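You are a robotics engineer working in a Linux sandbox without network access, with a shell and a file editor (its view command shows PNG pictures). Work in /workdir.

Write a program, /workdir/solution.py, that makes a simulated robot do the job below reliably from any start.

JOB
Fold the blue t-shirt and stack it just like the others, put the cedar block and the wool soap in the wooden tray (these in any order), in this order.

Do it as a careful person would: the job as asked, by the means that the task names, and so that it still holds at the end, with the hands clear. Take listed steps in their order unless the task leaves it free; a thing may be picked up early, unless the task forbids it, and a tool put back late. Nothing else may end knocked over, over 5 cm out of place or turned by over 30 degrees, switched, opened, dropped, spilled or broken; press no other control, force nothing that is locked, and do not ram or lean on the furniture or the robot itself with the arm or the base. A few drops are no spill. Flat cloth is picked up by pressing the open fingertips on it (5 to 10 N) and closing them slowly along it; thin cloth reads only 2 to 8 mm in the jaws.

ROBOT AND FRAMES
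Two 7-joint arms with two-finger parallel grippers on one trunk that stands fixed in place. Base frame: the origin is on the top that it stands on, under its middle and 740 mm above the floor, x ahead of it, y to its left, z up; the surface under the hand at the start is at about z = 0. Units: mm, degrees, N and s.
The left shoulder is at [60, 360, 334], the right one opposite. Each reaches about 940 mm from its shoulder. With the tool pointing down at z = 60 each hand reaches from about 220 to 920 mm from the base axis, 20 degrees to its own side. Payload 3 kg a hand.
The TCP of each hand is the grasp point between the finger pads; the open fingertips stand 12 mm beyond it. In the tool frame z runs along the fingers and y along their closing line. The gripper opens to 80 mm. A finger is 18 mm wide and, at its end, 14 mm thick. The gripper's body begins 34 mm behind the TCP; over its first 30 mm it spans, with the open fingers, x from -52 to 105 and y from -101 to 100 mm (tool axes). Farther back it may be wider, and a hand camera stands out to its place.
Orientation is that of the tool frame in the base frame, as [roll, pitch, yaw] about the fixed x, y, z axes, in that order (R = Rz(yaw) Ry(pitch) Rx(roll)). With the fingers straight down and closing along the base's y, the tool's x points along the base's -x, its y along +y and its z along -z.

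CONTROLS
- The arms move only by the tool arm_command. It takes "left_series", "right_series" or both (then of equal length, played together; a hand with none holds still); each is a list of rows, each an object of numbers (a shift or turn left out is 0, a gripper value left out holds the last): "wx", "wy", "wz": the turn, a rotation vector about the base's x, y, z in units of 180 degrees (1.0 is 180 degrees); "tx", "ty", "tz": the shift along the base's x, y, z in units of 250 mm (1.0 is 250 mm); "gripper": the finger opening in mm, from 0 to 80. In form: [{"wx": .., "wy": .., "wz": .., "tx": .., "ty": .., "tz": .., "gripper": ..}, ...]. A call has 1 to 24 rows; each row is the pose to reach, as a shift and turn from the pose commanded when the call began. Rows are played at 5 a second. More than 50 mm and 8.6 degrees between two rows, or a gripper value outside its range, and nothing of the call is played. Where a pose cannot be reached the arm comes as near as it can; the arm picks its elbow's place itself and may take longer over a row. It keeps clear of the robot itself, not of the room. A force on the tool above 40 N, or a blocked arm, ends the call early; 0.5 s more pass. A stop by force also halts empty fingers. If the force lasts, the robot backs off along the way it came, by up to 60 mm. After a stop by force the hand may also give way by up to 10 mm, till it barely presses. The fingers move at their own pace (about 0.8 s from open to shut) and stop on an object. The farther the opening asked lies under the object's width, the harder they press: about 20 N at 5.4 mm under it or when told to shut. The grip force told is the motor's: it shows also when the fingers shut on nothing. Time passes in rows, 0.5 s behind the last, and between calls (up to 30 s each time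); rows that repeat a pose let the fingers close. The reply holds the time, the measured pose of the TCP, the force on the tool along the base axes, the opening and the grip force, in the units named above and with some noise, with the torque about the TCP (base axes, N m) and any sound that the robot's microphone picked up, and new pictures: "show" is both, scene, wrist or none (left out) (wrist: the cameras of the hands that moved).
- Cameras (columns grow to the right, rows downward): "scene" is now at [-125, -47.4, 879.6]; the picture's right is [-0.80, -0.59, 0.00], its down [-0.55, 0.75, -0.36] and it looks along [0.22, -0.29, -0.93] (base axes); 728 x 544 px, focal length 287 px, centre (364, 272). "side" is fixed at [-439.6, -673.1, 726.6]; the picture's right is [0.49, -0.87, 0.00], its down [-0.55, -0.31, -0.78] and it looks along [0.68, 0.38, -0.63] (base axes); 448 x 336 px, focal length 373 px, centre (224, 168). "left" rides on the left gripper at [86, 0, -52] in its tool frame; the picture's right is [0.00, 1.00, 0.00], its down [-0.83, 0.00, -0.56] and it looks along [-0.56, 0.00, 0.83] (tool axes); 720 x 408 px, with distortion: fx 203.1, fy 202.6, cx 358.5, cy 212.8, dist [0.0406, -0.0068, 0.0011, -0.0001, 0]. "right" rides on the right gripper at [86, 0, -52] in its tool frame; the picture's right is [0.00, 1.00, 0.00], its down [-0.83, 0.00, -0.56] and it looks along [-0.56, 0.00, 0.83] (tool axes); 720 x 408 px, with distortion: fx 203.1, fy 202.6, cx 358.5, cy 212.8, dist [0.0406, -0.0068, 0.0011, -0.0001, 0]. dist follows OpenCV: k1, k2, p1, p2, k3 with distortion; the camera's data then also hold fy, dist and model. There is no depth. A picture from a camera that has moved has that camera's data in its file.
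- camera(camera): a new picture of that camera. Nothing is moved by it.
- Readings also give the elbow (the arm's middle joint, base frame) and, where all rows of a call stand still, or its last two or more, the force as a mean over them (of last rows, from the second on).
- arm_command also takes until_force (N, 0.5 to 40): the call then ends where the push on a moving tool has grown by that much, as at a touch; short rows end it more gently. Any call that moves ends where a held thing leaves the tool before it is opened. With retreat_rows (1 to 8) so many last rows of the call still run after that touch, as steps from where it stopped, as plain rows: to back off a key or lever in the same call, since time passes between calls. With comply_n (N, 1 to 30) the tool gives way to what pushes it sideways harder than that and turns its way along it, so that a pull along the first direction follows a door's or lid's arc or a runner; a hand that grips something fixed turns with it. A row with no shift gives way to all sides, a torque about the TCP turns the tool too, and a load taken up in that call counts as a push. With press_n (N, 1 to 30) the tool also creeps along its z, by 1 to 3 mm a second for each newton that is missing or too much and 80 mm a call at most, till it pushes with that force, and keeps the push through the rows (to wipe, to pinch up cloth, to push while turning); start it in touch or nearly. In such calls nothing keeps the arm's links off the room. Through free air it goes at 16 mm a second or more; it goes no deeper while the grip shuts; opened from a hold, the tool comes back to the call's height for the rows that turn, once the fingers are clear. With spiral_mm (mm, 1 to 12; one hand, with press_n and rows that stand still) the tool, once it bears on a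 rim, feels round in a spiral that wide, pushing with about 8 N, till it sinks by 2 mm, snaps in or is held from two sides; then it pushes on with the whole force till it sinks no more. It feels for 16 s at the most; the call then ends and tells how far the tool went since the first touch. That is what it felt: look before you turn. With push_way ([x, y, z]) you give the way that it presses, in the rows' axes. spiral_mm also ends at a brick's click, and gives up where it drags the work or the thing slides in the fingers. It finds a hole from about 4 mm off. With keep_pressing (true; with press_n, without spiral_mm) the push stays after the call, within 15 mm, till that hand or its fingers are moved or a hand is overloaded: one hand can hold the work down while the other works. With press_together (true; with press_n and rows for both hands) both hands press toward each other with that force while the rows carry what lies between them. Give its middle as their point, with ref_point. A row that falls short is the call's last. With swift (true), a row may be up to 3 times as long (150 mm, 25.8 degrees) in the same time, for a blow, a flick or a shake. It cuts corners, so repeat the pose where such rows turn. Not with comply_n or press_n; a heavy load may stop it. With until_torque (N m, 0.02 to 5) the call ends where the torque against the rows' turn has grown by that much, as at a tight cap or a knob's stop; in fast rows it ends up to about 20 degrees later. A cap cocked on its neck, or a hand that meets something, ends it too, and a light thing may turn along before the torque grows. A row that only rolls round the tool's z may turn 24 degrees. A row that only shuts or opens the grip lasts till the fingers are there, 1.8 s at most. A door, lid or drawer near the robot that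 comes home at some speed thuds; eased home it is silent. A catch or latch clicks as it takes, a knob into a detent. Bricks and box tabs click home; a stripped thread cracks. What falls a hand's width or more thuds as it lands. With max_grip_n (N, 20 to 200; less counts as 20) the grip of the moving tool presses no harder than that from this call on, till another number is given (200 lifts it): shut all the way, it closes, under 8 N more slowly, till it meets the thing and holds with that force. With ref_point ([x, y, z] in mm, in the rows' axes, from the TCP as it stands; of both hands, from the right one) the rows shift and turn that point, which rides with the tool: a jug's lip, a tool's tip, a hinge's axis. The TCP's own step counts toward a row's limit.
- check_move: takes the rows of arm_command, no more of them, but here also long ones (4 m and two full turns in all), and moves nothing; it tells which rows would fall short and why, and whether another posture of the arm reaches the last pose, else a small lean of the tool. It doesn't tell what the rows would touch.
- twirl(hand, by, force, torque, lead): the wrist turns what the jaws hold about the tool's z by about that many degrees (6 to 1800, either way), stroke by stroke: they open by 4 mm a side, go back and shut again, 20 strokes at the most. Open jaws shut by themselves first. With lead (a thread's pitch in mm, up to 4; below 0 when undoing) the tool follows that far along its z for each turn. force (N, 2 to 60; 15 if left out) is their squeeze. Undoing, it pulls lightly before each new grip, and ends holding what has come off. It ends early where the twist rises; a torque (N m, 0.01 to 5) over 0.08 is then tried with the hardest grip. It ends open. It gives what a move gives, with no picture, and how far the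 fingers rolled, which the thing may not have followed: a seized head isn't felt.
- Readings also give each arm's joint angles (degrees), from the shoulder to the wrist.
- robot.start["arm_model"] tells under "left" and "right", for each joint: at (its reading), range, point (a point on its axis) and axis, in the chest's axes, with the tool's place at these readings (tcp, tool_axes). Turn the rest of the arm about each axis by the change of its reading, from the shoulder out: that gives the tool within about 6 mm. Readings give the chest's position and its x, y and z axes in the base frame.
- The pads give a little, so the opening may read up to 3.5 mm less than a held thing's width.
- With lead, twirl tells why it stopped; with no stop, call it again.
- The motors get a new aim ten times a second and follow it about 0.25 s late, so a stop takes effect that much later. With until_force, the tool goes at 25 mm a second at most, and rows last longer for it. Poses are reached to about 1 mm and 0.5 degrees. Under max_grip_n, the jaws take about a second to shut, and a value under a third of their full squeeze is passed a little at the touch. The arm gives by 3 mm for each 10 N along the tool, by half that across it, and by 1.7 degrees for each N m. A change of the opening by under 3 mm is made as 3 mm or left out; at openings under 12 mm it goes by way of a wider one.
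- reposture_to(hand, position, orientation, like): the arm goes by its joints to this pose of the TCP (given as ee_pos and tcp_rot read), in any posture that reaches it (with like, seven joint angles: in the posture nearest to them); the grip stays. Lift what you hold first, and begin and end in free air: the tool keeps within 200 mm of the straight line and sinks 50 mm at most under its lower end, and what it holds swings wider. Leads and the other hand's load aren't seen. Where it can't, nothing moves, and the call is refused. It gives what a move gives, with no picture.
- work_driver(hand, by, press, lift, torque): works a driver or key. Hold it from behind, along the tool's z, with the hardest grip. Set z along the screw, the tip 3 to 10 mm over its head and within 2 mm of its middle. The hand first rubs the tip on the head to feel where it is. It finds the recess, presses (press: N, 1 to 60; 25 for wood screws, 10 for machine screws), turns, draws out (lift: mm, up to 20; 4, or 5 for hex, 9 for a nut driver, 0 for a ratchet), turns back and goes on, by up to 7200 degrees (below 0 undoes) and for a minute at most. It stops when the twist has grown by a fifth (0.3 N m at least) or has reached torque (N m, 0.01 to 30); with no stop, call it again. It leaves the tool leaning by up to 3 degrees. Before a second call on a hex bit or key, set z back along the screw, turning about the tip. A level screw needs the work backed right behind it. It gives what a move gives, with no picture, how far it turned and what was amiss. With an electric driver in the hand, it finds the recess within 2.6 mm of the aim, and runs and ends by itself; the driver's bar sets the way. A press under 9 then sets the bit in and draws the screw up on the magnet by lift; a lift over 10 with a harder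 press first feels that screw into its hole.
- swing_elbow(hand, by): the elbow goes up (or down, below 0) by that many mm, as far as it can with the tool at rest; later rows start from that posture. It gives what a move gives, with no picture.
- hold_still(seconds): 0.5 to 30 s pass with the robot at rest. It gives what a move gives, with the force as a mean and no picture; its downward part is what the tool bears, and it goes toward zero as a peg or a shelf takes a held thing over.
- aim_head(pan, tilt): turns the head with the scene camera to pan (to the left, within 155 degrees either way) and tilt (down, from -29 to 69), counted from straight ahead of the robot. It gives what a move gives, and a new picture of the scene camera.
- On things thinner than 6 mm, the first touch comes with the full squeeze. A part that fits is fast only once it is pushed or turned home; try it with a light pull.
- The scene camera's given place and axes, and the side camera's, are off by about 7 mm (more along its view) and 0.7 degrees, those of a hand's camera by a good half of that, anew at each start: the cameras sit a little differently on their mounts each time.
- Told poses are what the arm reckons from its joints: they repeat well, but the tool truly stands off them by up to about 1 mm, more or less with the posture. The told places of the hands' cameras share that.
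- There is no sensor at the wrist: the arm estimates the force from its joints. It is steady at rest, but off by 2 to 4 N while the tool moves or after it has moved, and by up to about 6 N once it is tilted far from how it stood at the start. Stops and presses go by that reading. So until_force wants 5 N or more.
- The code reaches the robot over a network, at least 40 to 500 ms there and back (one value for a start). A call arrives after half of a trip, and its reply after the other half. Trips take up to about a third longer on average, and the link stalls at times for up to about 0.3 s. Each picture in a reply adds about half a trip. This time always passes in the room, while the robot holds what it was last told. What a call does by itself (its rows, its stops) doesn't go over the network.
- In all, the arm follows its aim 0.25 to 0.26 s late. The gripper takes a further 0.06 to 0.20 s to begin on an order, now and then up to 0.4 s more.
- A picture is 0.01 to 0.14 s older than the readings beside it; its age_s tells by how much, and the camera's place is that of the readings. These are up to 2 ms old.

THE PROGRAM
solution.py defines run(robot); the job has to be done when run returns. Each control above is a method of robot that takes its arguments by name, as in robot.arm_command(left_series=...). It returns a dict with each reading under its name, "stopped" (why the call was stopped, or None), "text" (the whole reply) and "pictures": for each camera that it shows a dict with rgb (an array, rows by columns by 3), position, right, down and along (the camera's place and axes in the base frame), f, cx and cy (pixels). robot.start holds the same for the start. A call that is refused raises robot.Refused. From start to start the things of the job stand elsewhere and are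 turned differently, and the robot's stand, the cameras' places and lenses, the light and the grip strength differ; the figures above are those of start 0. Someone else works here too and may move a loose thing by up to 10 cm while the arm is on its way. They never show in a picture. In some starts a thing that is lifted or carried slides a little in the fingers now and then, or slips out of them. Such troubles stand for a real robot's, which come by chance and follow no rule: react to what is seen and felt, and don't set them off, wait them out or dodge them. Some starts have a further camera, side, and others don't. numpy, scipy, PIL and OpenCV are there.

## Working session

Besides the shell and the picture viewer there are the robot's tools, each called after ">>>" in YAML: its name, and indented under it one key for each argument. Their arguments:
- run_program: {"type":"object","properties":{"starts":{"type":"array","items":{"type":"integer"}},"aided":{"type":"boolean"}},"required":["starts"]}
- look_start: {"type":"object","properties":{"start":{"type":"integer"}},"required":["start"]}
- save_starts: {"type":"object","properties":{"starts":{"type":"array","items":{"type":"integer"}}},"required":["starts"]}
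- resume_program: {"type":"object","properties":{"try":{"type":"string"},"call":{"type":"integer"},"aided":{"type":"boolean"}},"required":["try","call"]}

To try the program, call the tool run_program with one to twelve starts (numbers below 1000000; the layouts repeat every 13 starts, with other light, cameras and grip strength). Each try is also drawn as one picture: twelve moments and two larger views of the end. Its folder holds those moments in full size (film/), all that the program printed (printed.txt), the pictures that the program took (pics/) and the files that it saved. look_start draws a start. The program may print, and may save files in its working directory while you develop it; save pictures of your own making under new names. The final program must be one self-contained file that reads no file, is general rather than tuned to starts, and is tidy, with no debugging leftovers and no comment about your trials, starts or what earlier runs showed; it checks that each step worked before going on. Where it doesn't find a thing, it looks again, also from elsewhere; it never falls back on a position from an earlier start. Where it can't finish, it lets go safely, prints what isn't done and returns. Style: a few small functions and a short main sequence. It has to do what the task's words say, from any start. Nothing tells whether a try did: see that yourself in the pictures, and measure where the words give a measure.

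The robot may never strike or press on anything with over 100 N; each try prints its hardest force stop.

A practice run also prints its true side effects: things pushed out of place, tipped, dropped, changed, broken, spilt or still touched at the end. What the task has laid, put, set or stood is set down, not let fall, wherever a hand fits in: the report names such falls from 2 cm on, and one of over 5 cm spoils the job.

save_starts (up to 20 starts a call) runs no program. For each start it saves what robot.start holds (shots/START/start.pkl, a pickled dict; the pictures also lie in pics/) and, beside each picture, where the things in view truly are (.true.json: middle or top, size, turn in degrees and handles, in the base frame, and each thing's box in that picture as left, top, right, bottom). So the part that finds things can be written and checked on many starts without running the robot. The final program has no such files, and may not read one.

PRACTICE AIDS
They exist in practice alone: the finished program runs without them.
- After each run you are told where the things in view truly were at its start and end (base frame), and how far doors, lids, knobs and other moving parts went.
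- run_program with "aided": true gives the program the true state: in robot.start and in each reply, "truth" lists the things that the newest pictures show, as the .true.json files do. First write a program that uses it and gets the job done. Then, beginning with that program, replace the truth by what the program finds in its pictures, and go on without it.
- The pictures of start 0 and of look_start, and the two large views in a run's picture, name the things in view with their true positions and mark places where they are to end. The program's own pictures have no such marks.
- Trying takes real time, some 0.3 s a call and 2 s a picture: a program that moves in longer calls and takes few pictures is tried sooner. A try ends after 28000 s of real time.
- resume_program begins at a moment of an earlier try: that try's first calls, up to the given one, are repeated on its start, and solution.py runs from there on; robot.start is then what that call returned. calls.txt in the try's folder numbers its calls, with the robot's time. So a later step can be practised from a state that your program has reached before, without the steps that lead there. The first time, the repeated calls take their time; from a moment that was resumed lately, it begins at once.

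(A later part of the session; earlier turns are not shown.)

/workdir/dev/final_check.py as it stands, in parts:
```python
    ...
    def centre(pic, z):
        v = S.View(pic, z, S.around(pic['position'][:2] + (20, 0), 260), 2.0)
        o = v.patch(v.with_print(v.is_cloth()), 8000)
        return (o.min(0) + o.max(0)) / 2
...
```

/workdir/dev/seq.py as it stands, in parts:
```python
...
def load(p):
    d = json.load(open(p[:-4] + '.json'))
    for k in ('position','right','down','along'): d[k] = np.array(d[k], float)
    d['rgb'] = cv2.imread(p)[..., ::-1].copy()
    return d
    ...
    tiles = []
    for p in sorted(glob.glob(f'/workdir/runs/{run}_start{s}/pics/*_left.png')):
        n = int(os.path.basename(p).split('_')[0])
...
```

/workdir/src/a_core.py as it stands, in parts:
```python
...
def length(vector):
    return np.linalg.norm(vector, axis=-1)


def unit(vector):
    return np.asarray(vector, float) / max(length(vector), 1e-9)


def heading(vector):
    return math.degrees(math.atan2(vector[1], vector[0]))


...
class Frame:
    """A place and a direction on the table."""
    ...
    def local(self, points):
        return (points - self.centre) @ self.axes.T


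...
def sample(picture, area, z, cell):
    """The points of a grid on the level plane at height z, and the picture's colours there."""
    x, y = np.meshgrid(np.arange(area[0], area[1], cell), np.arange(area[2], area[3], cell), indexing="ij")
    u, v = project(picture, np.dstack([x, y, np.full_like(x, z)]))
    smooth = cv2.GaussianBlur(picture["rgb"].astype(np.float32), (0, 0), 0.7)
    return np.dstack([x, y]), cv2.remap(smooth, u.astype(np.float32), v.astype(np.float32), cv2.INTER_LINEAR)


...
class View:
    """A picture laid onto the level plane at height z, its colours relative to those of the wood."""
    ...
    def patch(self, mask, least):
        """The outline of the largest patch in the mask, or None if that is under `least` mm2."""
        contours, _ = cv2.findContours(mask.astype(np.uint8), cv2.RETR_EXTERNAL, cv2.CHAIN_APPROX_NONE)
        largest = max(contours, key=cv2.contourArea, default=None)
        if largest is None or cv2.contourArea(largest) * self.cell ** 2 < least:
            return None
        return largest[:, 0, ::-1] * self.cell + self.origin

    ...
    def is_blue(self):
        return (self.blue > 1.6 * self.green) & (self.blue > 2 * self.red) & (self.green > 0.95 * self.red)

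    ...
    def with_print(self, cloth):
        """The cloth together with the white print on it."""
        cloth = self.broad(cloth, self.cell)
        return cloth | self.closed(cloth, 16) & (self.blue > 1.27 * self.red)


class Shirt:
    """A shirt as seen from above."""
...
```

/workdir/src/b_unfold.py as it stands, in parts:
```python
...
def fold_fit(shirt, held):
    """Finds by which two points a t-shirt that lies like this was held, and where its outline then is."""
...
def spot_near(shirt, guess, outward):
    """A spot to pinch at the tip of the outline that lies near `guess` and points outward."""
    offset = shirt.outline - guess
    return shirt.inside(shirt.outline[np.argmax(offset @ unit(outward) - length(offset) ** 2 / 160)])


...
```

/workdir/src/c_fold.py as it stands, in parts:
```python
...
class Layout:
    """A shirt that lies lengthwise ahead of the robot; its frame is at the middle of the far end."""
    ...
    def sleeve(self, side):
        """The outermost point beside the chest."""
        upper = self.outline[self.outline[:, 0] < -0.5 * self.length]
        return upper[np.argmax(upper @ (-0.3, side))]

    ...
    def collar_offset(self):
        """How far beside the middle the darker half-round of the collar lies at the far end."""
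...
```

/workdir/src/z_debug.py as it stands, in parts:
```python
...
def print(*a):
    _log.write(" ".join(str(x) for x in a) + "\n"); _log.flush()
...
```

View /workdir/dev/seq102.png

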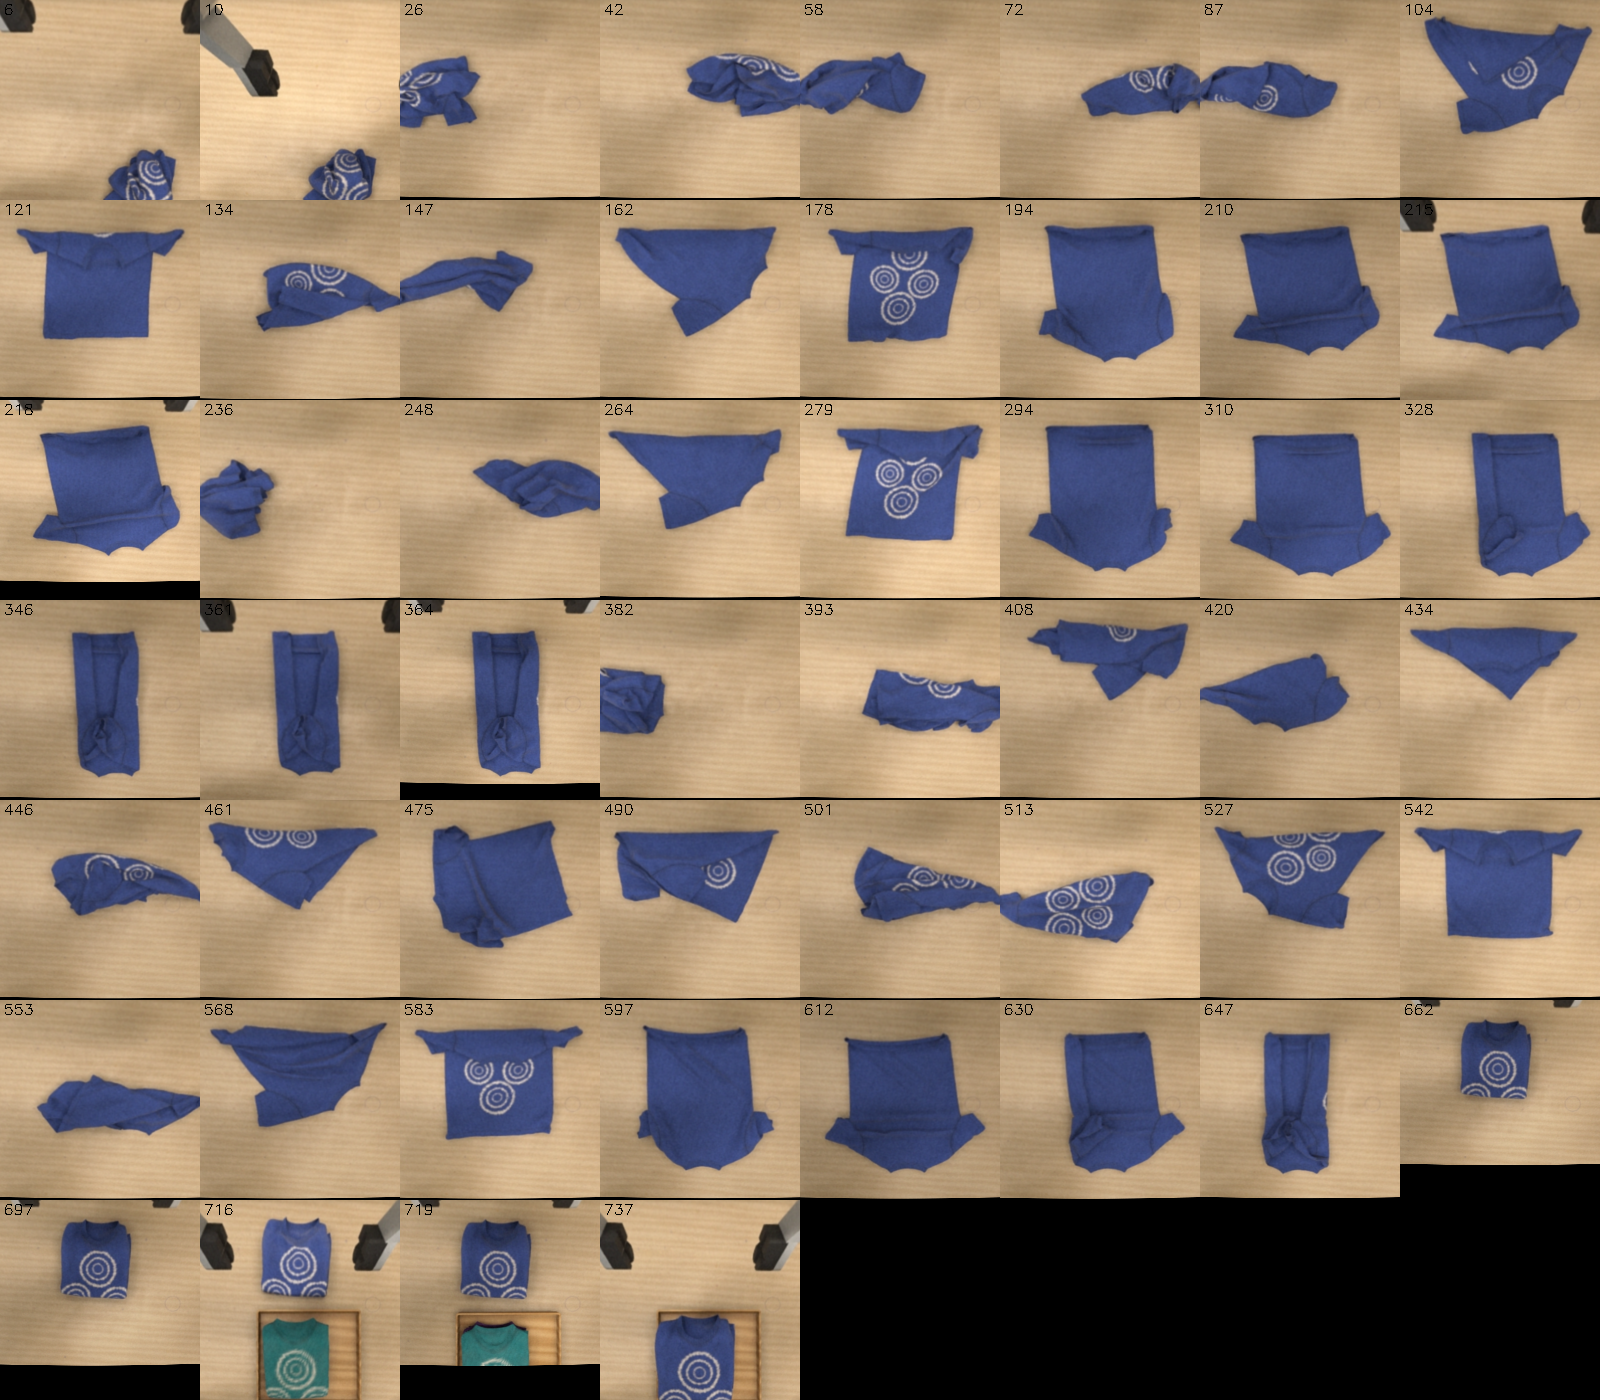

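View /workdir/dev/seq108.png

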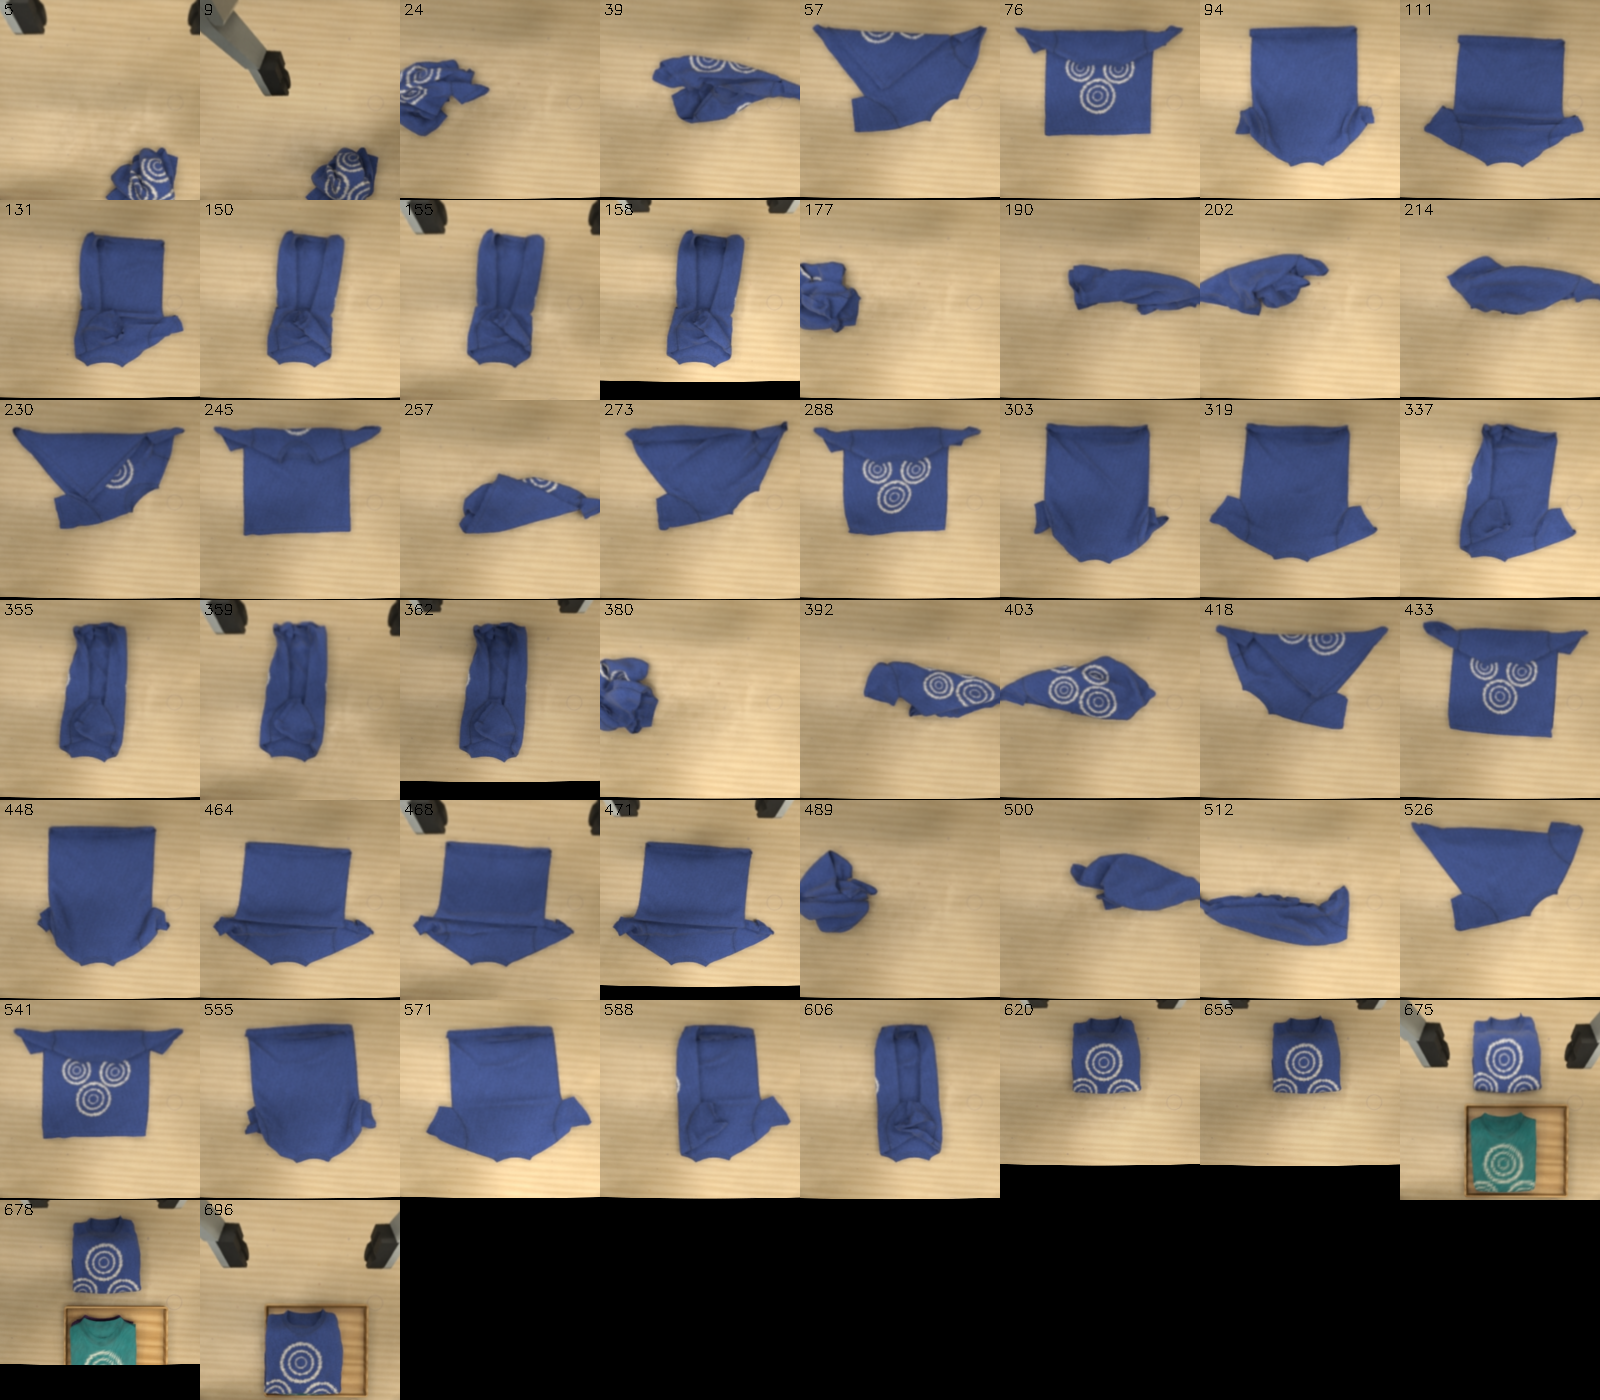

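```bash
cd /workdir; cat > dev/seq2.py <<'EOF'
"""usage: seq2.py RUN S...: flat, sleeves, side1, band, packet of the last fold attempt"""
import sys, glob, os
sys.path.insert(0, '/workdir/dev')
from seq import *
run = sys.argv[1]; rows = []
for s in sys.argv[2:]:
    ps = sorted(glob.glob(f'/workdir/runs/{run}_start{s}/pics/*_left.png'))[-9:-4]
    tiles = []
    for i, p in enumerate(ps):
        pic = load(p)
        xy, rgb = S.sample(pic, (170, 690, -270, 270), 5, 1.8)
        im = np.clip(rgb * 1.2, 0, 255).astype(np.uint8)[::-1, ::-1, ::-1].copy()
        v = S.View(pic, 5 if i < 4 else 20); sh = S.Shirt(v, v.patch(v.with_print(v.is_blue()), 8000))
        L = S.Layout(sh, [(40, 200), (40, 200), (40, 200), (40, 360), (45, 180)][i])
        txt = '%s L%.0f x%.0f yaw%.1f' % (s, L.length, L.frame.centre[0], L.frame.yaw)
        if i < 2: txt += ' ' + ' '.join('%.0f,%.0f' % (L.sleeve(k)[0] + L.length, L.sleeve(k)[1]) for k in (1, -1))
        if i == 4: txt += ' c%d' % L.collar_offset()
        print(txt)
        cv2.putText(im, txt, (3, 12), 0, 0.38, (0, 0, 0), 1)
        tiles.append(im)
    rows.append(np.hstack(tiles))
cv2.imwrite('/workdir/dev/seq2.png', np.vstack(rows))
EOF
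python dev/seq2.py 040 102 103 104 105 106; cp dev/seq2.png dev/s2a.png; python dev/seq2.py 040 107 108 109 110 111; cp dev/seq2.png dev/s2b.png
```

```text
102 L407 x616 yaw2.7 111,188 112,-212
102 L393 x594 yaw4.5 123,240 114,-235
102 L411 x614 yaw6.2
102 L410 x612 yaw-0.5
102 L212 x641 yaw-2.5 c-3
103 L442 x650 yaw-2.2 109,169 129,-198
103 L433 x640 yaw-4.9 99,243 143,-243
103 L432 x638 yaw-4.7
103 L435 x644 yaw-4.8
103 L207 x639 yaw-2.9 c-12
104 L397 x636 yaw-2.2 114,172 112,-197
104 L379 x620 yaw-3.5 105,224 110,-249
104 L390 x626 yaw-3.6
104 L396 x634 yaw-2.8
104 L198 x645 yaw-2.7 c0
105 L411 x624 yaw3.4 113,207 131,-191
105 L390 x610 yaw2.9 95,242 102,-247
105 L414 x636 yaw4.3
105 L422 x640 yaw3.2
105 L212 x644 yaw4.1 c-12
106 L406 x628 yaw2.2 142,211 80,-207
106 L400 x620 yaw4.7 113,235 97,-247
106 L404 x626 yaw6.5
106 L403 x625 yaw4.1
106 L211 x650 yaw-0.9 c12
107 L437 x639 yaw2.5 103,197 134,-221
107 L430 x634 yaw2.0 114,236 103,-252
107 L432 x635 yaw1.6
107 L434 x638 yaw-0.1
107 L210 x636 yaw-0.7 c-3
108 L407 x640 yaw4.3 104,186 93,-200
108 L397 x634 yaw4.3 103,240 96,-246
108 L399 x638 yaw3.1
108 L402 x640 yaw3.6
108 L209 x651 yaw1.8 c0
109 L430 x642 yaw1.8 151,175 105,-216
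109 L422 x634 yaw2.1 111,238 105,-250
109 L423 x636 yaw3.2
109 L424 x638 yaw1.7
109 L206 x640 yaw4.9 c-3
110 L433 x644 yaw-1.8 99,183 133,-218
110 L423 x640 yaw-3.6 98,234 105,-257
110 L426 x638 yaw-1.2
110 L428 x644 yaw-3.6
110 L216 x648 yaw-4.8 c3
111 L431 x652 yaw-0.7 95,204 150,-203
111 L423 x643 yaw-2.7 99,237 107,-242
111 L424 x642 yaw-1.9
111 L428 x648 yaw-2.2
111 L216 x646 yaw-0.7 c-6
```

View /workdir/dev/s2a.png

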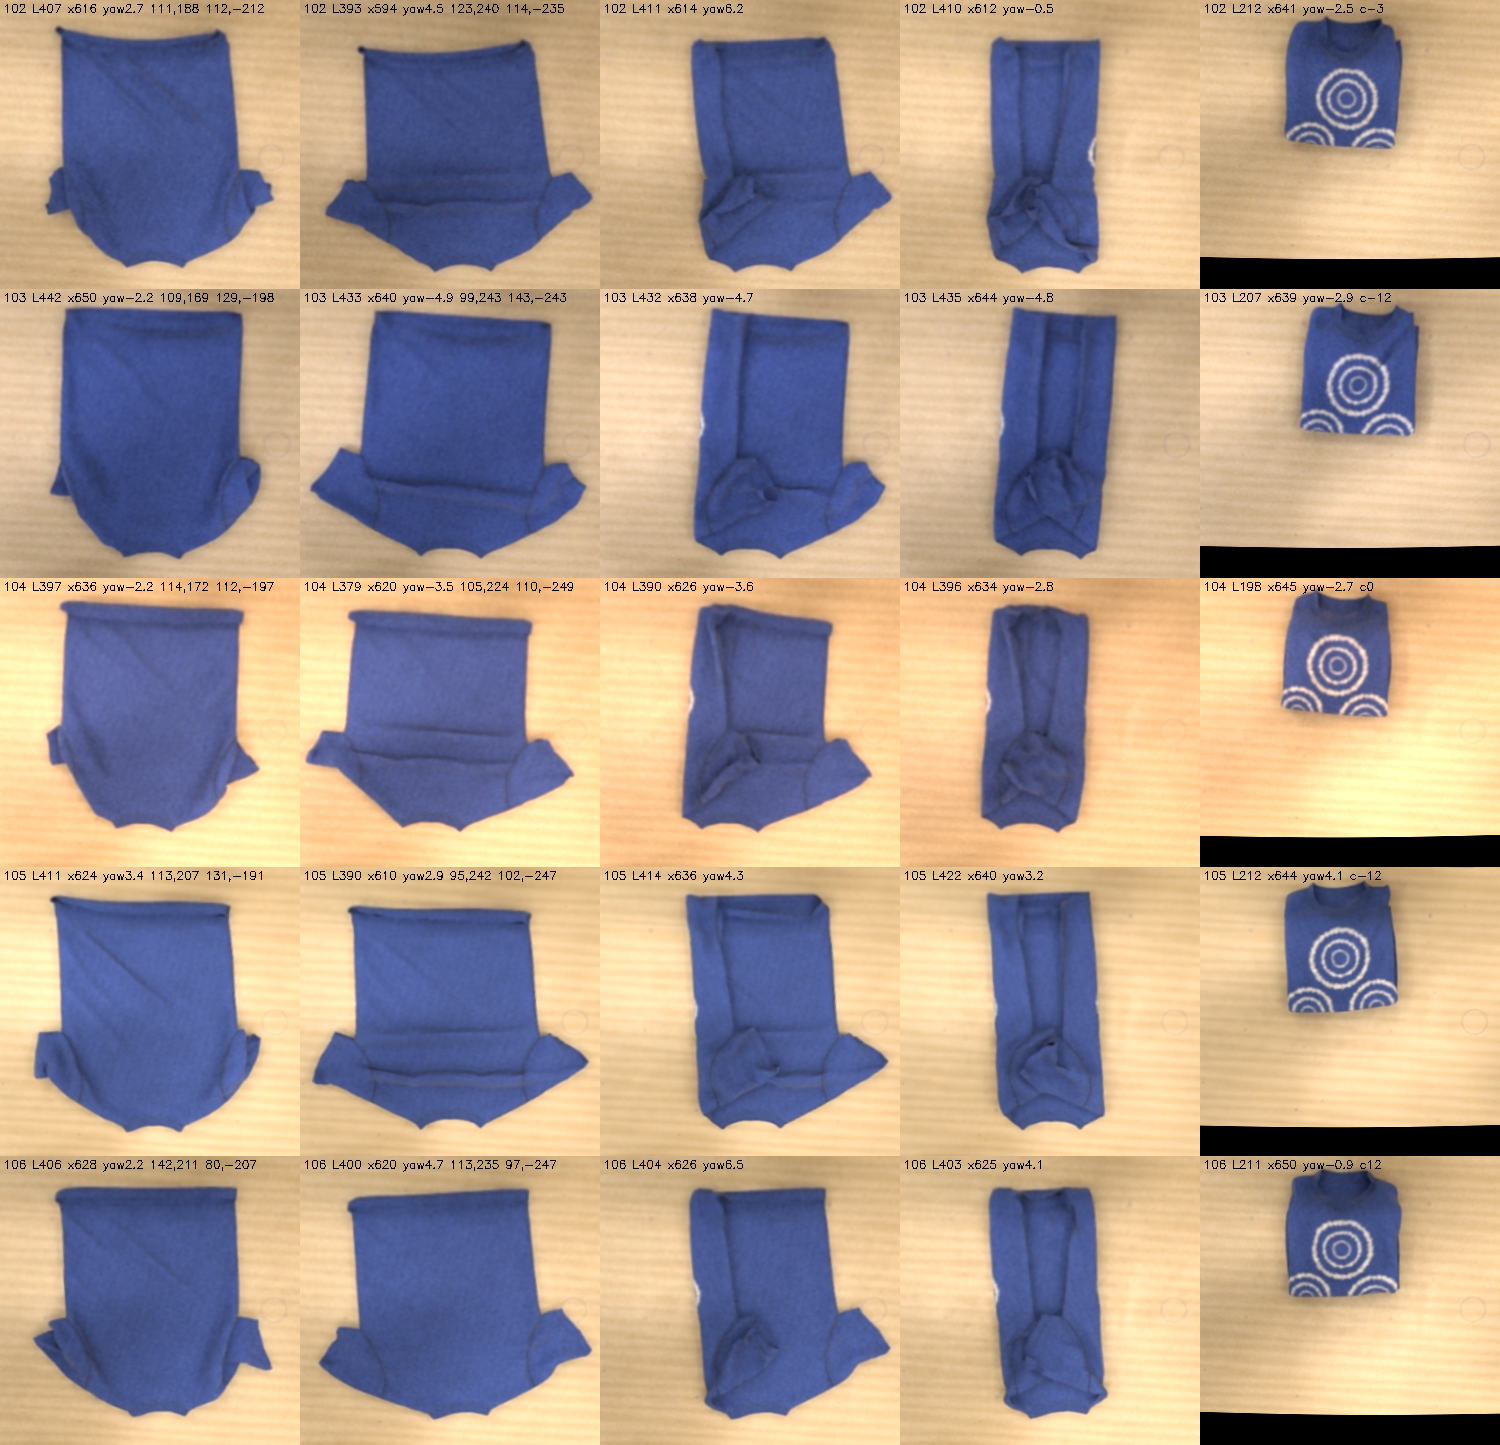

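View /workdir/dev/s2b.png

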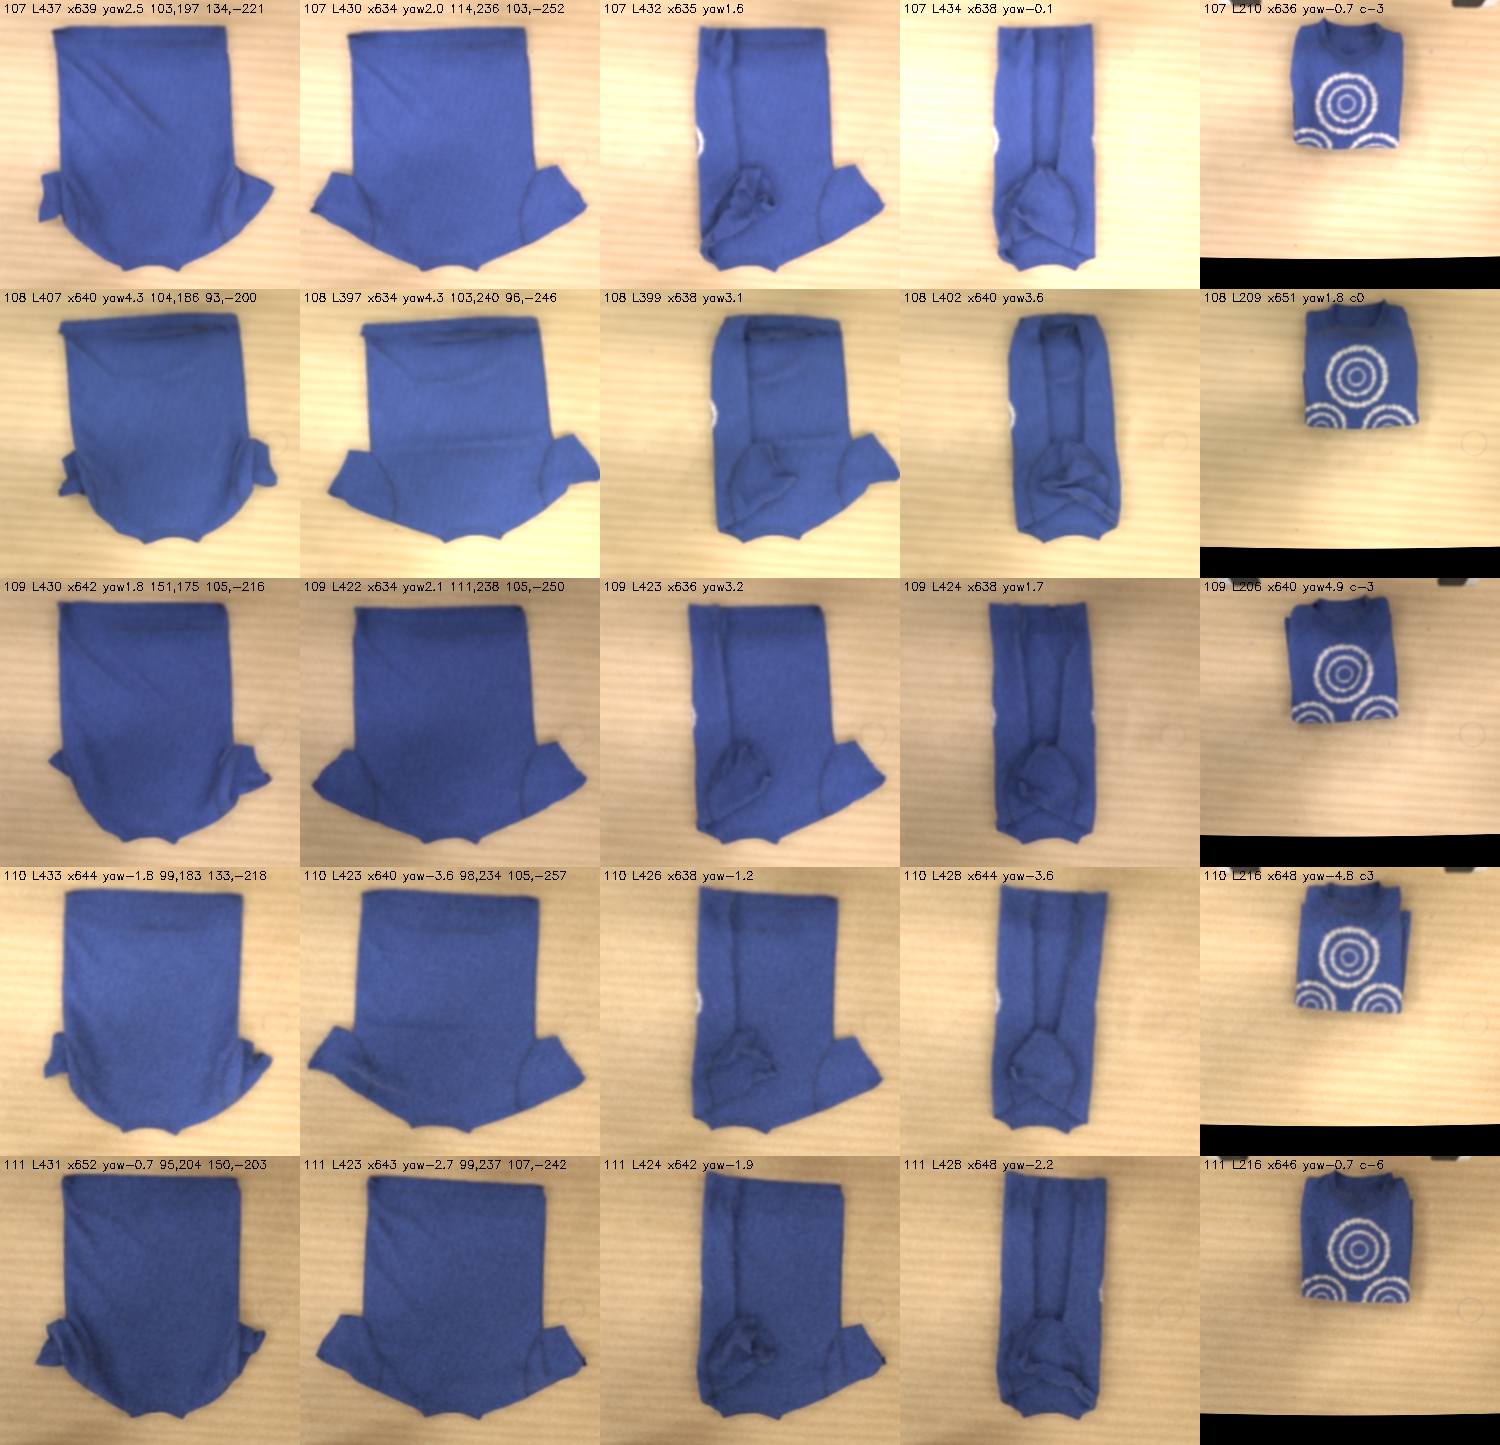

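```bash
cd /workdir; cat > dev/hemspots.py <<'EOF'
import sys, glob, os
sys.path.insert(0, '/workdir/dev')
from seq import *
cases = [(102,178,194),(102,279,294),(102,583,597),(103,76,94),(104,76,94),(105,78,95),(106,78,96),(107,78,96),(108,76,94),(108,288,303),(108,433,448),(108,541,555),(109,78,95),(110,77,95),(111,78,95)]
tiles = []
def shirt_of(p):
    pic = load(p); v = S.View(pic, 5); return pic, S.Shirt(v, v.patch(v.with_print(v.is_blue()), 8000))
for s, a, b in cases:
    pa, sa = shirt_of(f'/workdir/runs/040_start{s}/pics/{a:03d}_left.png')
    pb, sb = shirt_of(f'/workdir/runs/040_start{s}/pics/{b:03d}_left.png')
    held = [np.array([620, k * 231]) for k in (1, -1)]
    score, outline, holds = S.fold_fit(sa, held)
    hem = [S.spot_near(sa, outline[tip], S.unit(outline[tip] - outline[0]) + S.unit(outline[tip] - outline[pit])) for tip, pit in ((1, 2), (13, 12))]
    hem.sort(key=lambda p: -p[1])
    fr = S.Frame(np.mean(hem, 0), S.heading(hem[0] - hem[1]) - 90)
    loc = fr.local(sa.points); span = S.length(hem[0] - hem[1])
    depth = [-loc[np.abs(loc[:, 1] - y) < 4, 0].min() for y in (span / 2, span / 4, 0, -span / 4, -span / 2)]
    side = [np.abs(loc[(np.abs(loc[:, 0]) < 4) & (loc[:, 1] * k > 0), 1]).max() - span / 2 for k in (1, -1)]
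    L = S.Layout(sb)
    print(s, a, 'span %.0f yaw %.1f' % (span, fr.yaw), 'depth', np.round(depth), 'side', np.round(side), '-> L %.0f hem x %.0f' % (L.length, L.frame.centre[0]))
    ims = []
    for pic, area in ((pa, (230, 380, -200, 200)), (pb, (550, 700, -200, 200))):
        xy, rgb = S.sample(pic, area, 5, 0.8)
        im = np.clip(rgb * 1.4, 0, 255).astype(np.uint8)[::-1, ::-1, ::-1].copy()
        if pic is pa:
            for h in hem: cv2.circle(im, (int((area[3] - h[1]) / .8), int((area[1] - h[0]) / .8)), 3, (0, 0, 255), -1)
        ims.append(im)
    t = np.vstack(ims); cv2.putText(t, '%d L%.0f' % (s, L.length), (200, 200), 0, 0.6, (0, 0, 0), 2); tiles.append(t)
cv2.imwrite('/workdir/dev/hem.png', np.vstack([np.hstack(tiles[i:i+3]) for i in range(0, 15, 3)]))
EOF
python dev/hemspots.py
```

```text
102 178 span 255 yaw 3.5 depth [19. 23. 19. 27. 22.] side [19. 19.] -> L 402 hem x 634
102 279 span 277 yaw -2.0 depth [17. 20. 22. 23. 21.] side [18. 21.] -> L 433 hem x 638
102 583 span 272 yaw 3.7 depth [18. 15. 19. 19. 18.] side [15. 19.] -> L 407 hem x 616
103 76 span 276 yaw 2.7 depth [16. 18. 19. 16. 17.] side [14. 19.] -> L 442 hem x 650
104 76 span 271 yaw 2.2 depth [22. 19. 19. 18. 19.] side [18. 19.] -> L 397 hem x 636
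105 78 span 277 yaw 1.7 depth [19. 19. 21. 17. 17.] side [18. 19.] -> L 411 hem x 624
106 78 span 267 yaw 0.6 depth [19. 18. 16. 17. 20.] side [20. 20.] -> L 406 hem x 628
107 78 span 281 yaw 0.5 depth [18. 21. 21. 14. 19.] side [18. 22.] -> L 437 hem x 639
108 76 span 274 yaw 0.8 depth [20. 19. 20. 21. 18.] side [17. 18.] -> L 410 hem x 634
108 288 span 248 yaw 1.8 depth [21. 27. 19. 19. 20.] side [20. 20.] -> L 403 hem x 636
108 433 span 266 yaw -4.9 depth [20. 23. 25. 21. 20.] side [20. 17.] -> L 413 hem x 635
108 541 span 268 yaw 1.3 depth [20. 18. 19. 19. 20.] side [19. 19.] -> L 407 hem x 640
109 78 span 269 yaw 2.5 depth [16. 15. 14. 19. 18.] side [15. 18.] -> L 430 hem x 642
110 77 span 271 yaw 0.3 depth [19. 19. 20. 20. 19.] side [18. 17.] -> L 433 hem x 644
111 78 span 266 yaw 4.2 depth [20. 17. 17. 18. 17.] side [18. 19.] -> L 431 hem x 652
```

View /workdir/dev/hem.png

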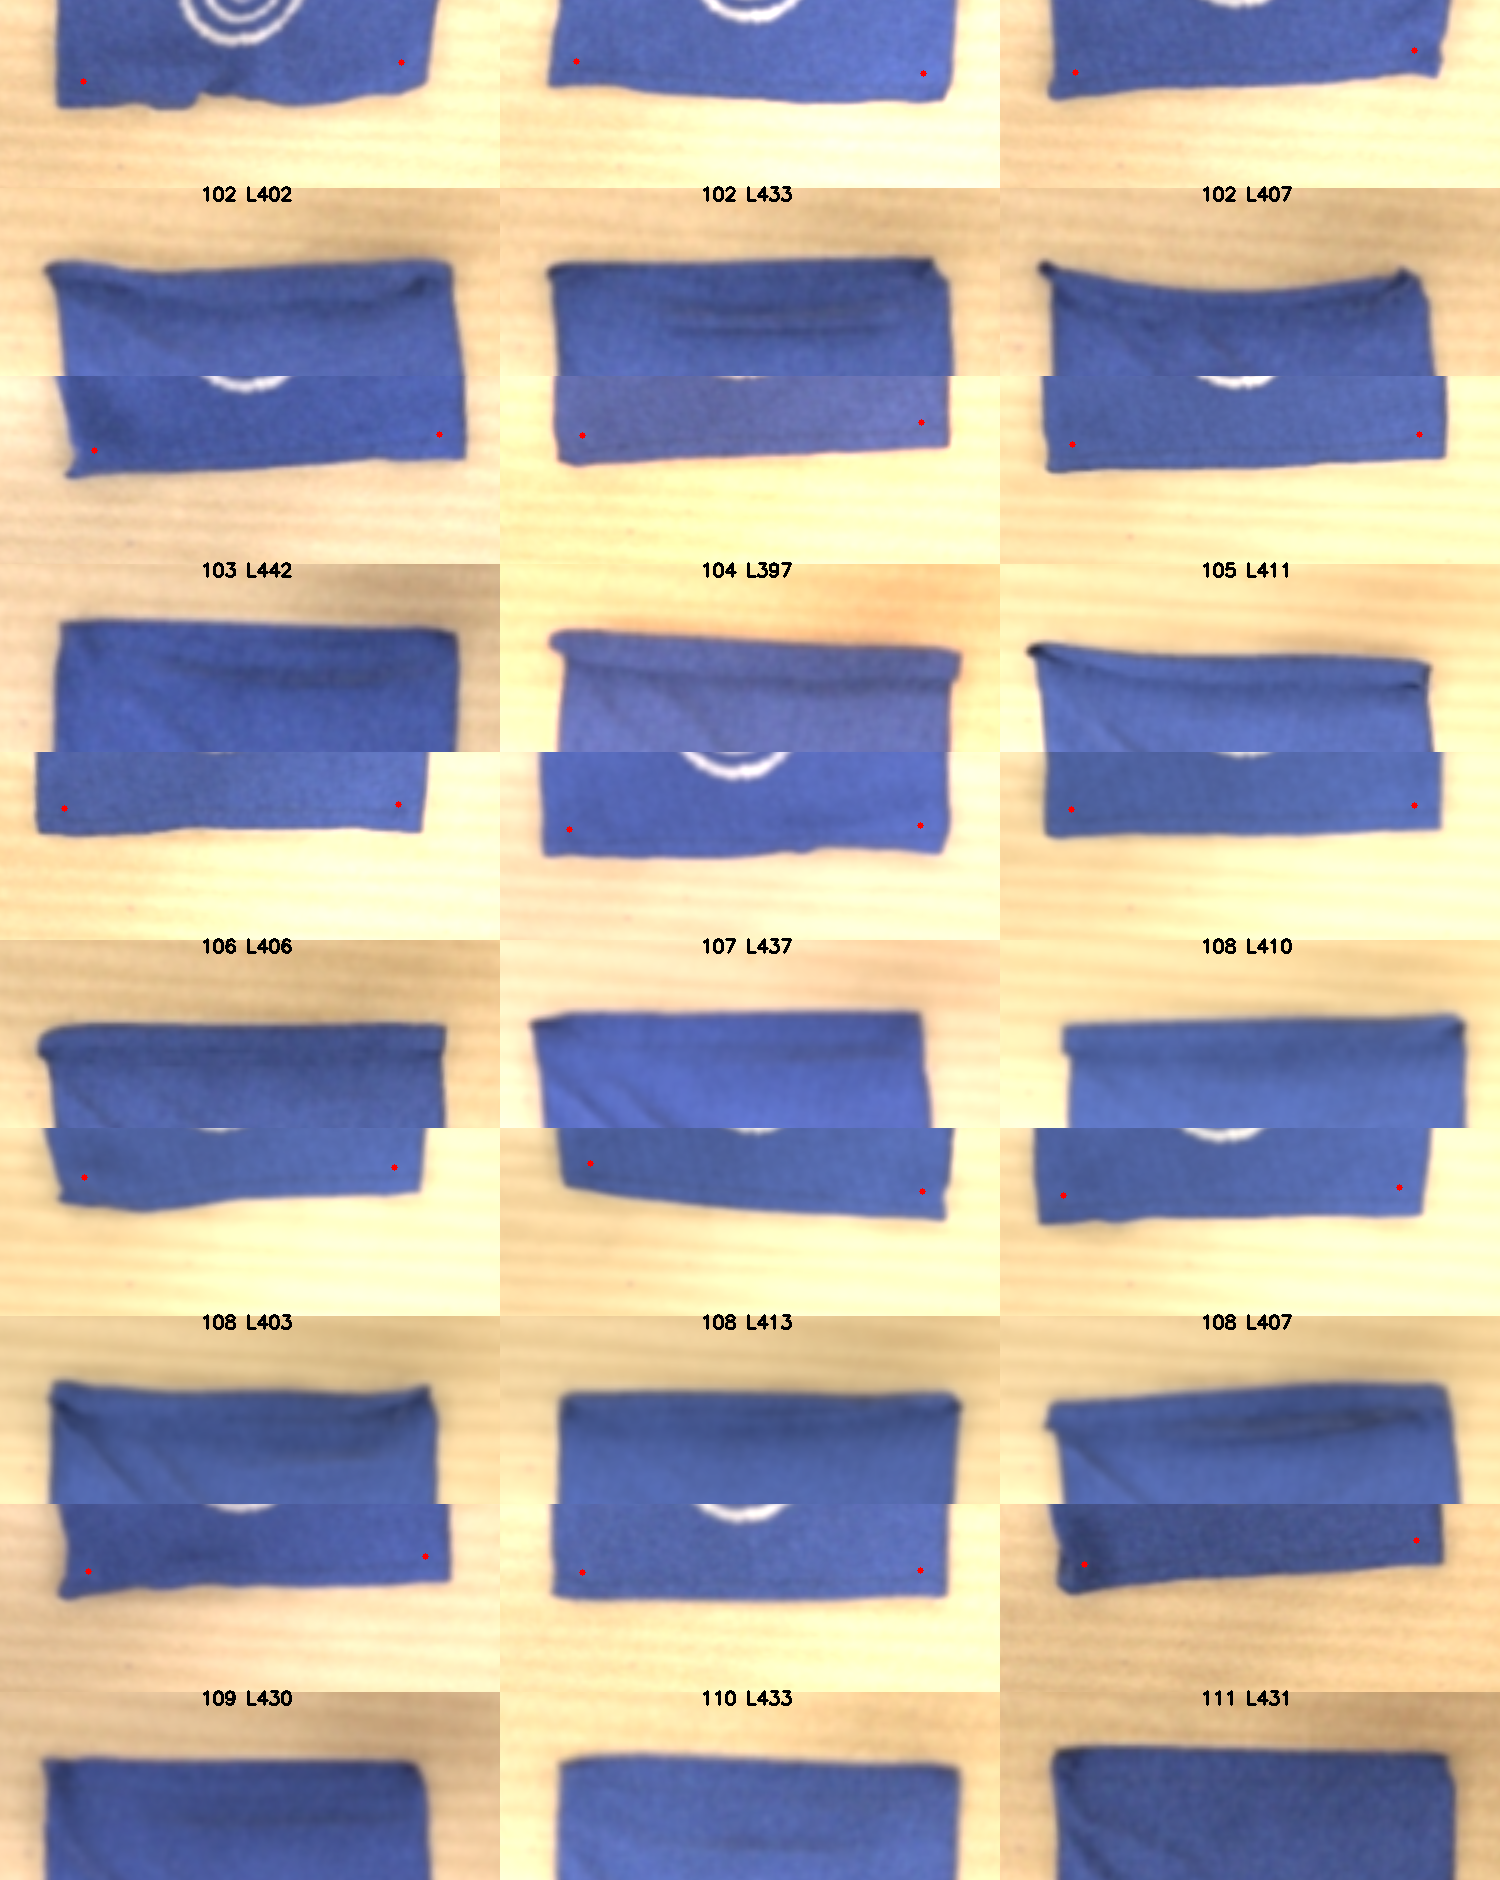

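```bash
cd /workdir; cat dev/build.sh dev/ed.py; grep -n camera runs/040_start108/calls.txt | head -9;  grep -n camera runs/040_start104/calls.txt | head -20; sed -n 58,82p runs/040_start108/calls.txt; cat src/x_all.py src/z_debug.py; nproc; cp solution.py dev/final_v1.py
```

```text
#!/bin/bash
cd /workdir && cat src/[a-w]_*.py src/$1.py src/z_debug.py > solution.py && python3 -m py_compile solution.py
def sub(f,a,b):
    s=open(f).read(); assert s.count(a)==1,(f,a,s.count(a)); open(f,'w').write(s.replace(a,b))
def cut(f,a,b,new=''):
    s=open(f).read(); i=s.index(a); j=s.index(b,i) if b else len(s); open(f,'w').write(s[:i]+new+s[j:])
A,B,C,D,E,F=['/workdir/src/'+n+'.py' for n in 'a_core b_unfold c_fold d_tray e_things f_main'.split()]
4:4 7.5 s camera
7:7 13.3 s camera
18:18 41.0 s camera
29:29 72.0 s camera
43:43 104.7 s camera
57:57 137.3 s camera
71:71 174.7 s camera
86:86 201.9 s camera
103:103 235.3 s camera
4:4 7.5 s camera
7:7 14.3 s camera
18:18 41.9 s camera
29:29 68.6 s camera
43:43 100.1 s camera
57:57 133.7 s camera
71:71 170.5 s camera
86:86 198.8 s camera
103:103 233.4 s camera
120:120 267.9 s camera
134:134 298.9 s camera
137:137 303.1 s camera
139:139 305.2 s camera
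151:151 327.1 s camera
153:153 329.1 s camera
164:164 351.4 s camera
168:168 361.9 s camera
171:171 367.5 s camera
184:184 401.8 s camera
187:187 411.6 s camera
58 140.3 s reposture_to
59 144.4 s arm_command
60 145.9 s arm_command
61 151.6 s arm_command
62 154.8 s arm_command
63 156.4 s arm_command
64 158.5 s arm_command
65 163.1 s arm_command
66 165.0 s arm_command
67 166.7 s arm_command
68 169.2 s reposture_to
69 171.7 s reposture_to
70 174.5 s reposture_to
71 174.7 s camera
72 177.7 s reposture_to
73 179.8 s reposture_to
74 181.6 s reposture_to
75 183.0 s arm_command
76 184.5 s arm_command
77 186.5 s arm_command
78 188.1 s arm_command
79 190.7 s arm_command
80 191.9 s arm_command
81 193.6 s arm_command
82 195.2 s arm_command

TRACED = "pinch scoop drag_out trail spread fold_fit loosen draw_sleeves fold_side fold_in_half fold see_tray extent slide_tray move_tray draw_onto stack lift_off stack_in_tray things_in pick carry set_aside see_in_tray put_in_tray see_packet"
LIMIT = 1100


# ---- development only
import pickle as _pickle, traceback as _tb, time as _time
_log = open("log.txt", "w")
_print = print
def print(*a):
    _log.write(" ".join(str(x) for x in a) + "\n"); _log.flush()
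np.set_printoptions(precision=1, suppress=True, legacy="1.25", linewidth=200)
def _i(v): return np.round(v).astype(int).tolist()
_LIMIT = globals().get("LIMIT", 1e9)
_S = dict(call=0, look=0, pts=[], depth=0)
def _fmt(v):
    if isinstance(v, (Arms, View)): return ""
    if isinstance(v, np.ndarray): return str(_i(v)) if v.size <= 6 else "arr"
    if isinstance(v, (float, np.floating)): return "%.3g" % v if abs(v) < 100 else "%.0f" % v
    if isinstance(v, (tuple, list)): return "(" + ",".join(_fmt(x) for x in v[:8]) + ")"
    if isinstance(v, dict): return "pic" if "rgb" in v else "{" + ",".join("%s:%s" % (k, _fmt(x)) for k, x in v.items()) + "}"
    if isinstance(v, Rotation): return "R"
    if hasattr(v, "__dict__") and not callable(v):
        return type(v).__name__ + "<" + " ".join("%s=%s" % (k, _fmt(x)) for k, x in v.__dict__.items() if _fmt(x) not in ("", "arr")) + ">"
    return getattr(v, "__name__", str(v))
class _Proxy:
    def __init__(s, robot): s._r = robot; s.start = robot.start; s.Refused = robot.Refused
    def __getattr__(s, name):
        f = getattr(s._r, name)
        def call(**kw):
            _S["call"] += 1
            try: r = f(**kw)
            except Exception as e:
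                print("    #%d %s REFUSED %s" % (_S["call"], name, str(e)[:200])); raise
            if name == "camera":
                t = r.get("truth")
                if isinstance(t, dict): t = t.get("things", t)
                _S["look"] += 1
                _pickle.dump(dict(pic=r["pictures"][kw["camera"]], truth=t, time=r.get("time"), notes=dict(pts=_S["pts"])), open("look%02d.pkl" % _S["look"], "wb"))
                _S["pts"] = []
                print("LOOK", _S["look"], "#%d" % _S["call"], [(_i(x["own_corners"]), _i(x["neck"]), x["top_z"]) for x in t or [] if "blue" in x["name"]])
            elif "left_ee_pos" in r:
                hands = [h for h in HANDS if h + "_series" in kw or kw.get("hand") == h]
                print("    #%d %.0f" % (_S["call"], r["time"]), "" if name == "arm_command" else name, "STOP(%s)" % r["stopped"][:110] if r.get("stopped") else "",
                      *["%s %s w%.1f f%s" % (h[0], _i(r[h + "_ee_pos"]), r[h + "_grip_width"], _i(r[h + "_ft_force"])) + (" ODD %s" % _i(r[h + "_joint angles"]) if abs(r[h + "_joint angles"][2]) > 70 else " q%s" % _i(r[h + "_joint angles"])).replace(", ", ",") for h in hands])
                if r["time"] > _LIMIT: raise SystemError("time cap")
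            return r
        return call
_play = Arms.play
def _dplay(self, paths, **options):
    ok = _play(self, paths, **options)
    if not ok and not ("until_force" in options and self.reading["stopped"]):
        print("    SHORT want", [_i(p[-1][0]) for p in paths.values()], [_i(self.reading[h + "_joint angles"]) for h in paths])
    return ok
Arms.play = _dplay
def _trace(f):
    def g(*a, **k):
        if f.__name__ in ("pinch", "scoop"): _S["pts"] += [np.array(v[0][:2]) for v in a[1].values()]
        print(">", f.__name__, *[_fmt(x) for x in a], _fmt(k) if k else "")
        t = _time.process_time()
        try: r = f(*a, **k)
        except Trouble as e:
            print("< TROUBLE", f.__name__, e); raise
        if r is not None: print("<", f.__name__, _fmt(r))
        return r
    g.__name__ = f.__name__
    return g
for _n in TRACED.split():
    if _n in globals(): globals()[_n] = _trace(globals()[_n])
_run = run
def run(robot):
    try: _run(_Proxy(robot))
    except Exception: print(_tb.format_exc())
_li = Layout.__init__
def _dli(self, *a, **k):
    _li(self, *a, **k)
    print("  layout", _fmt(self.frame), "len %.0f" % self.length, "widths", _i(self.widths[::3]), "print", self.shirt.print_area, "sleeves", _i(self.sleeve(1)), _i(self.sleeve(-1)))
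Layout.__init__ = _dli
2
```

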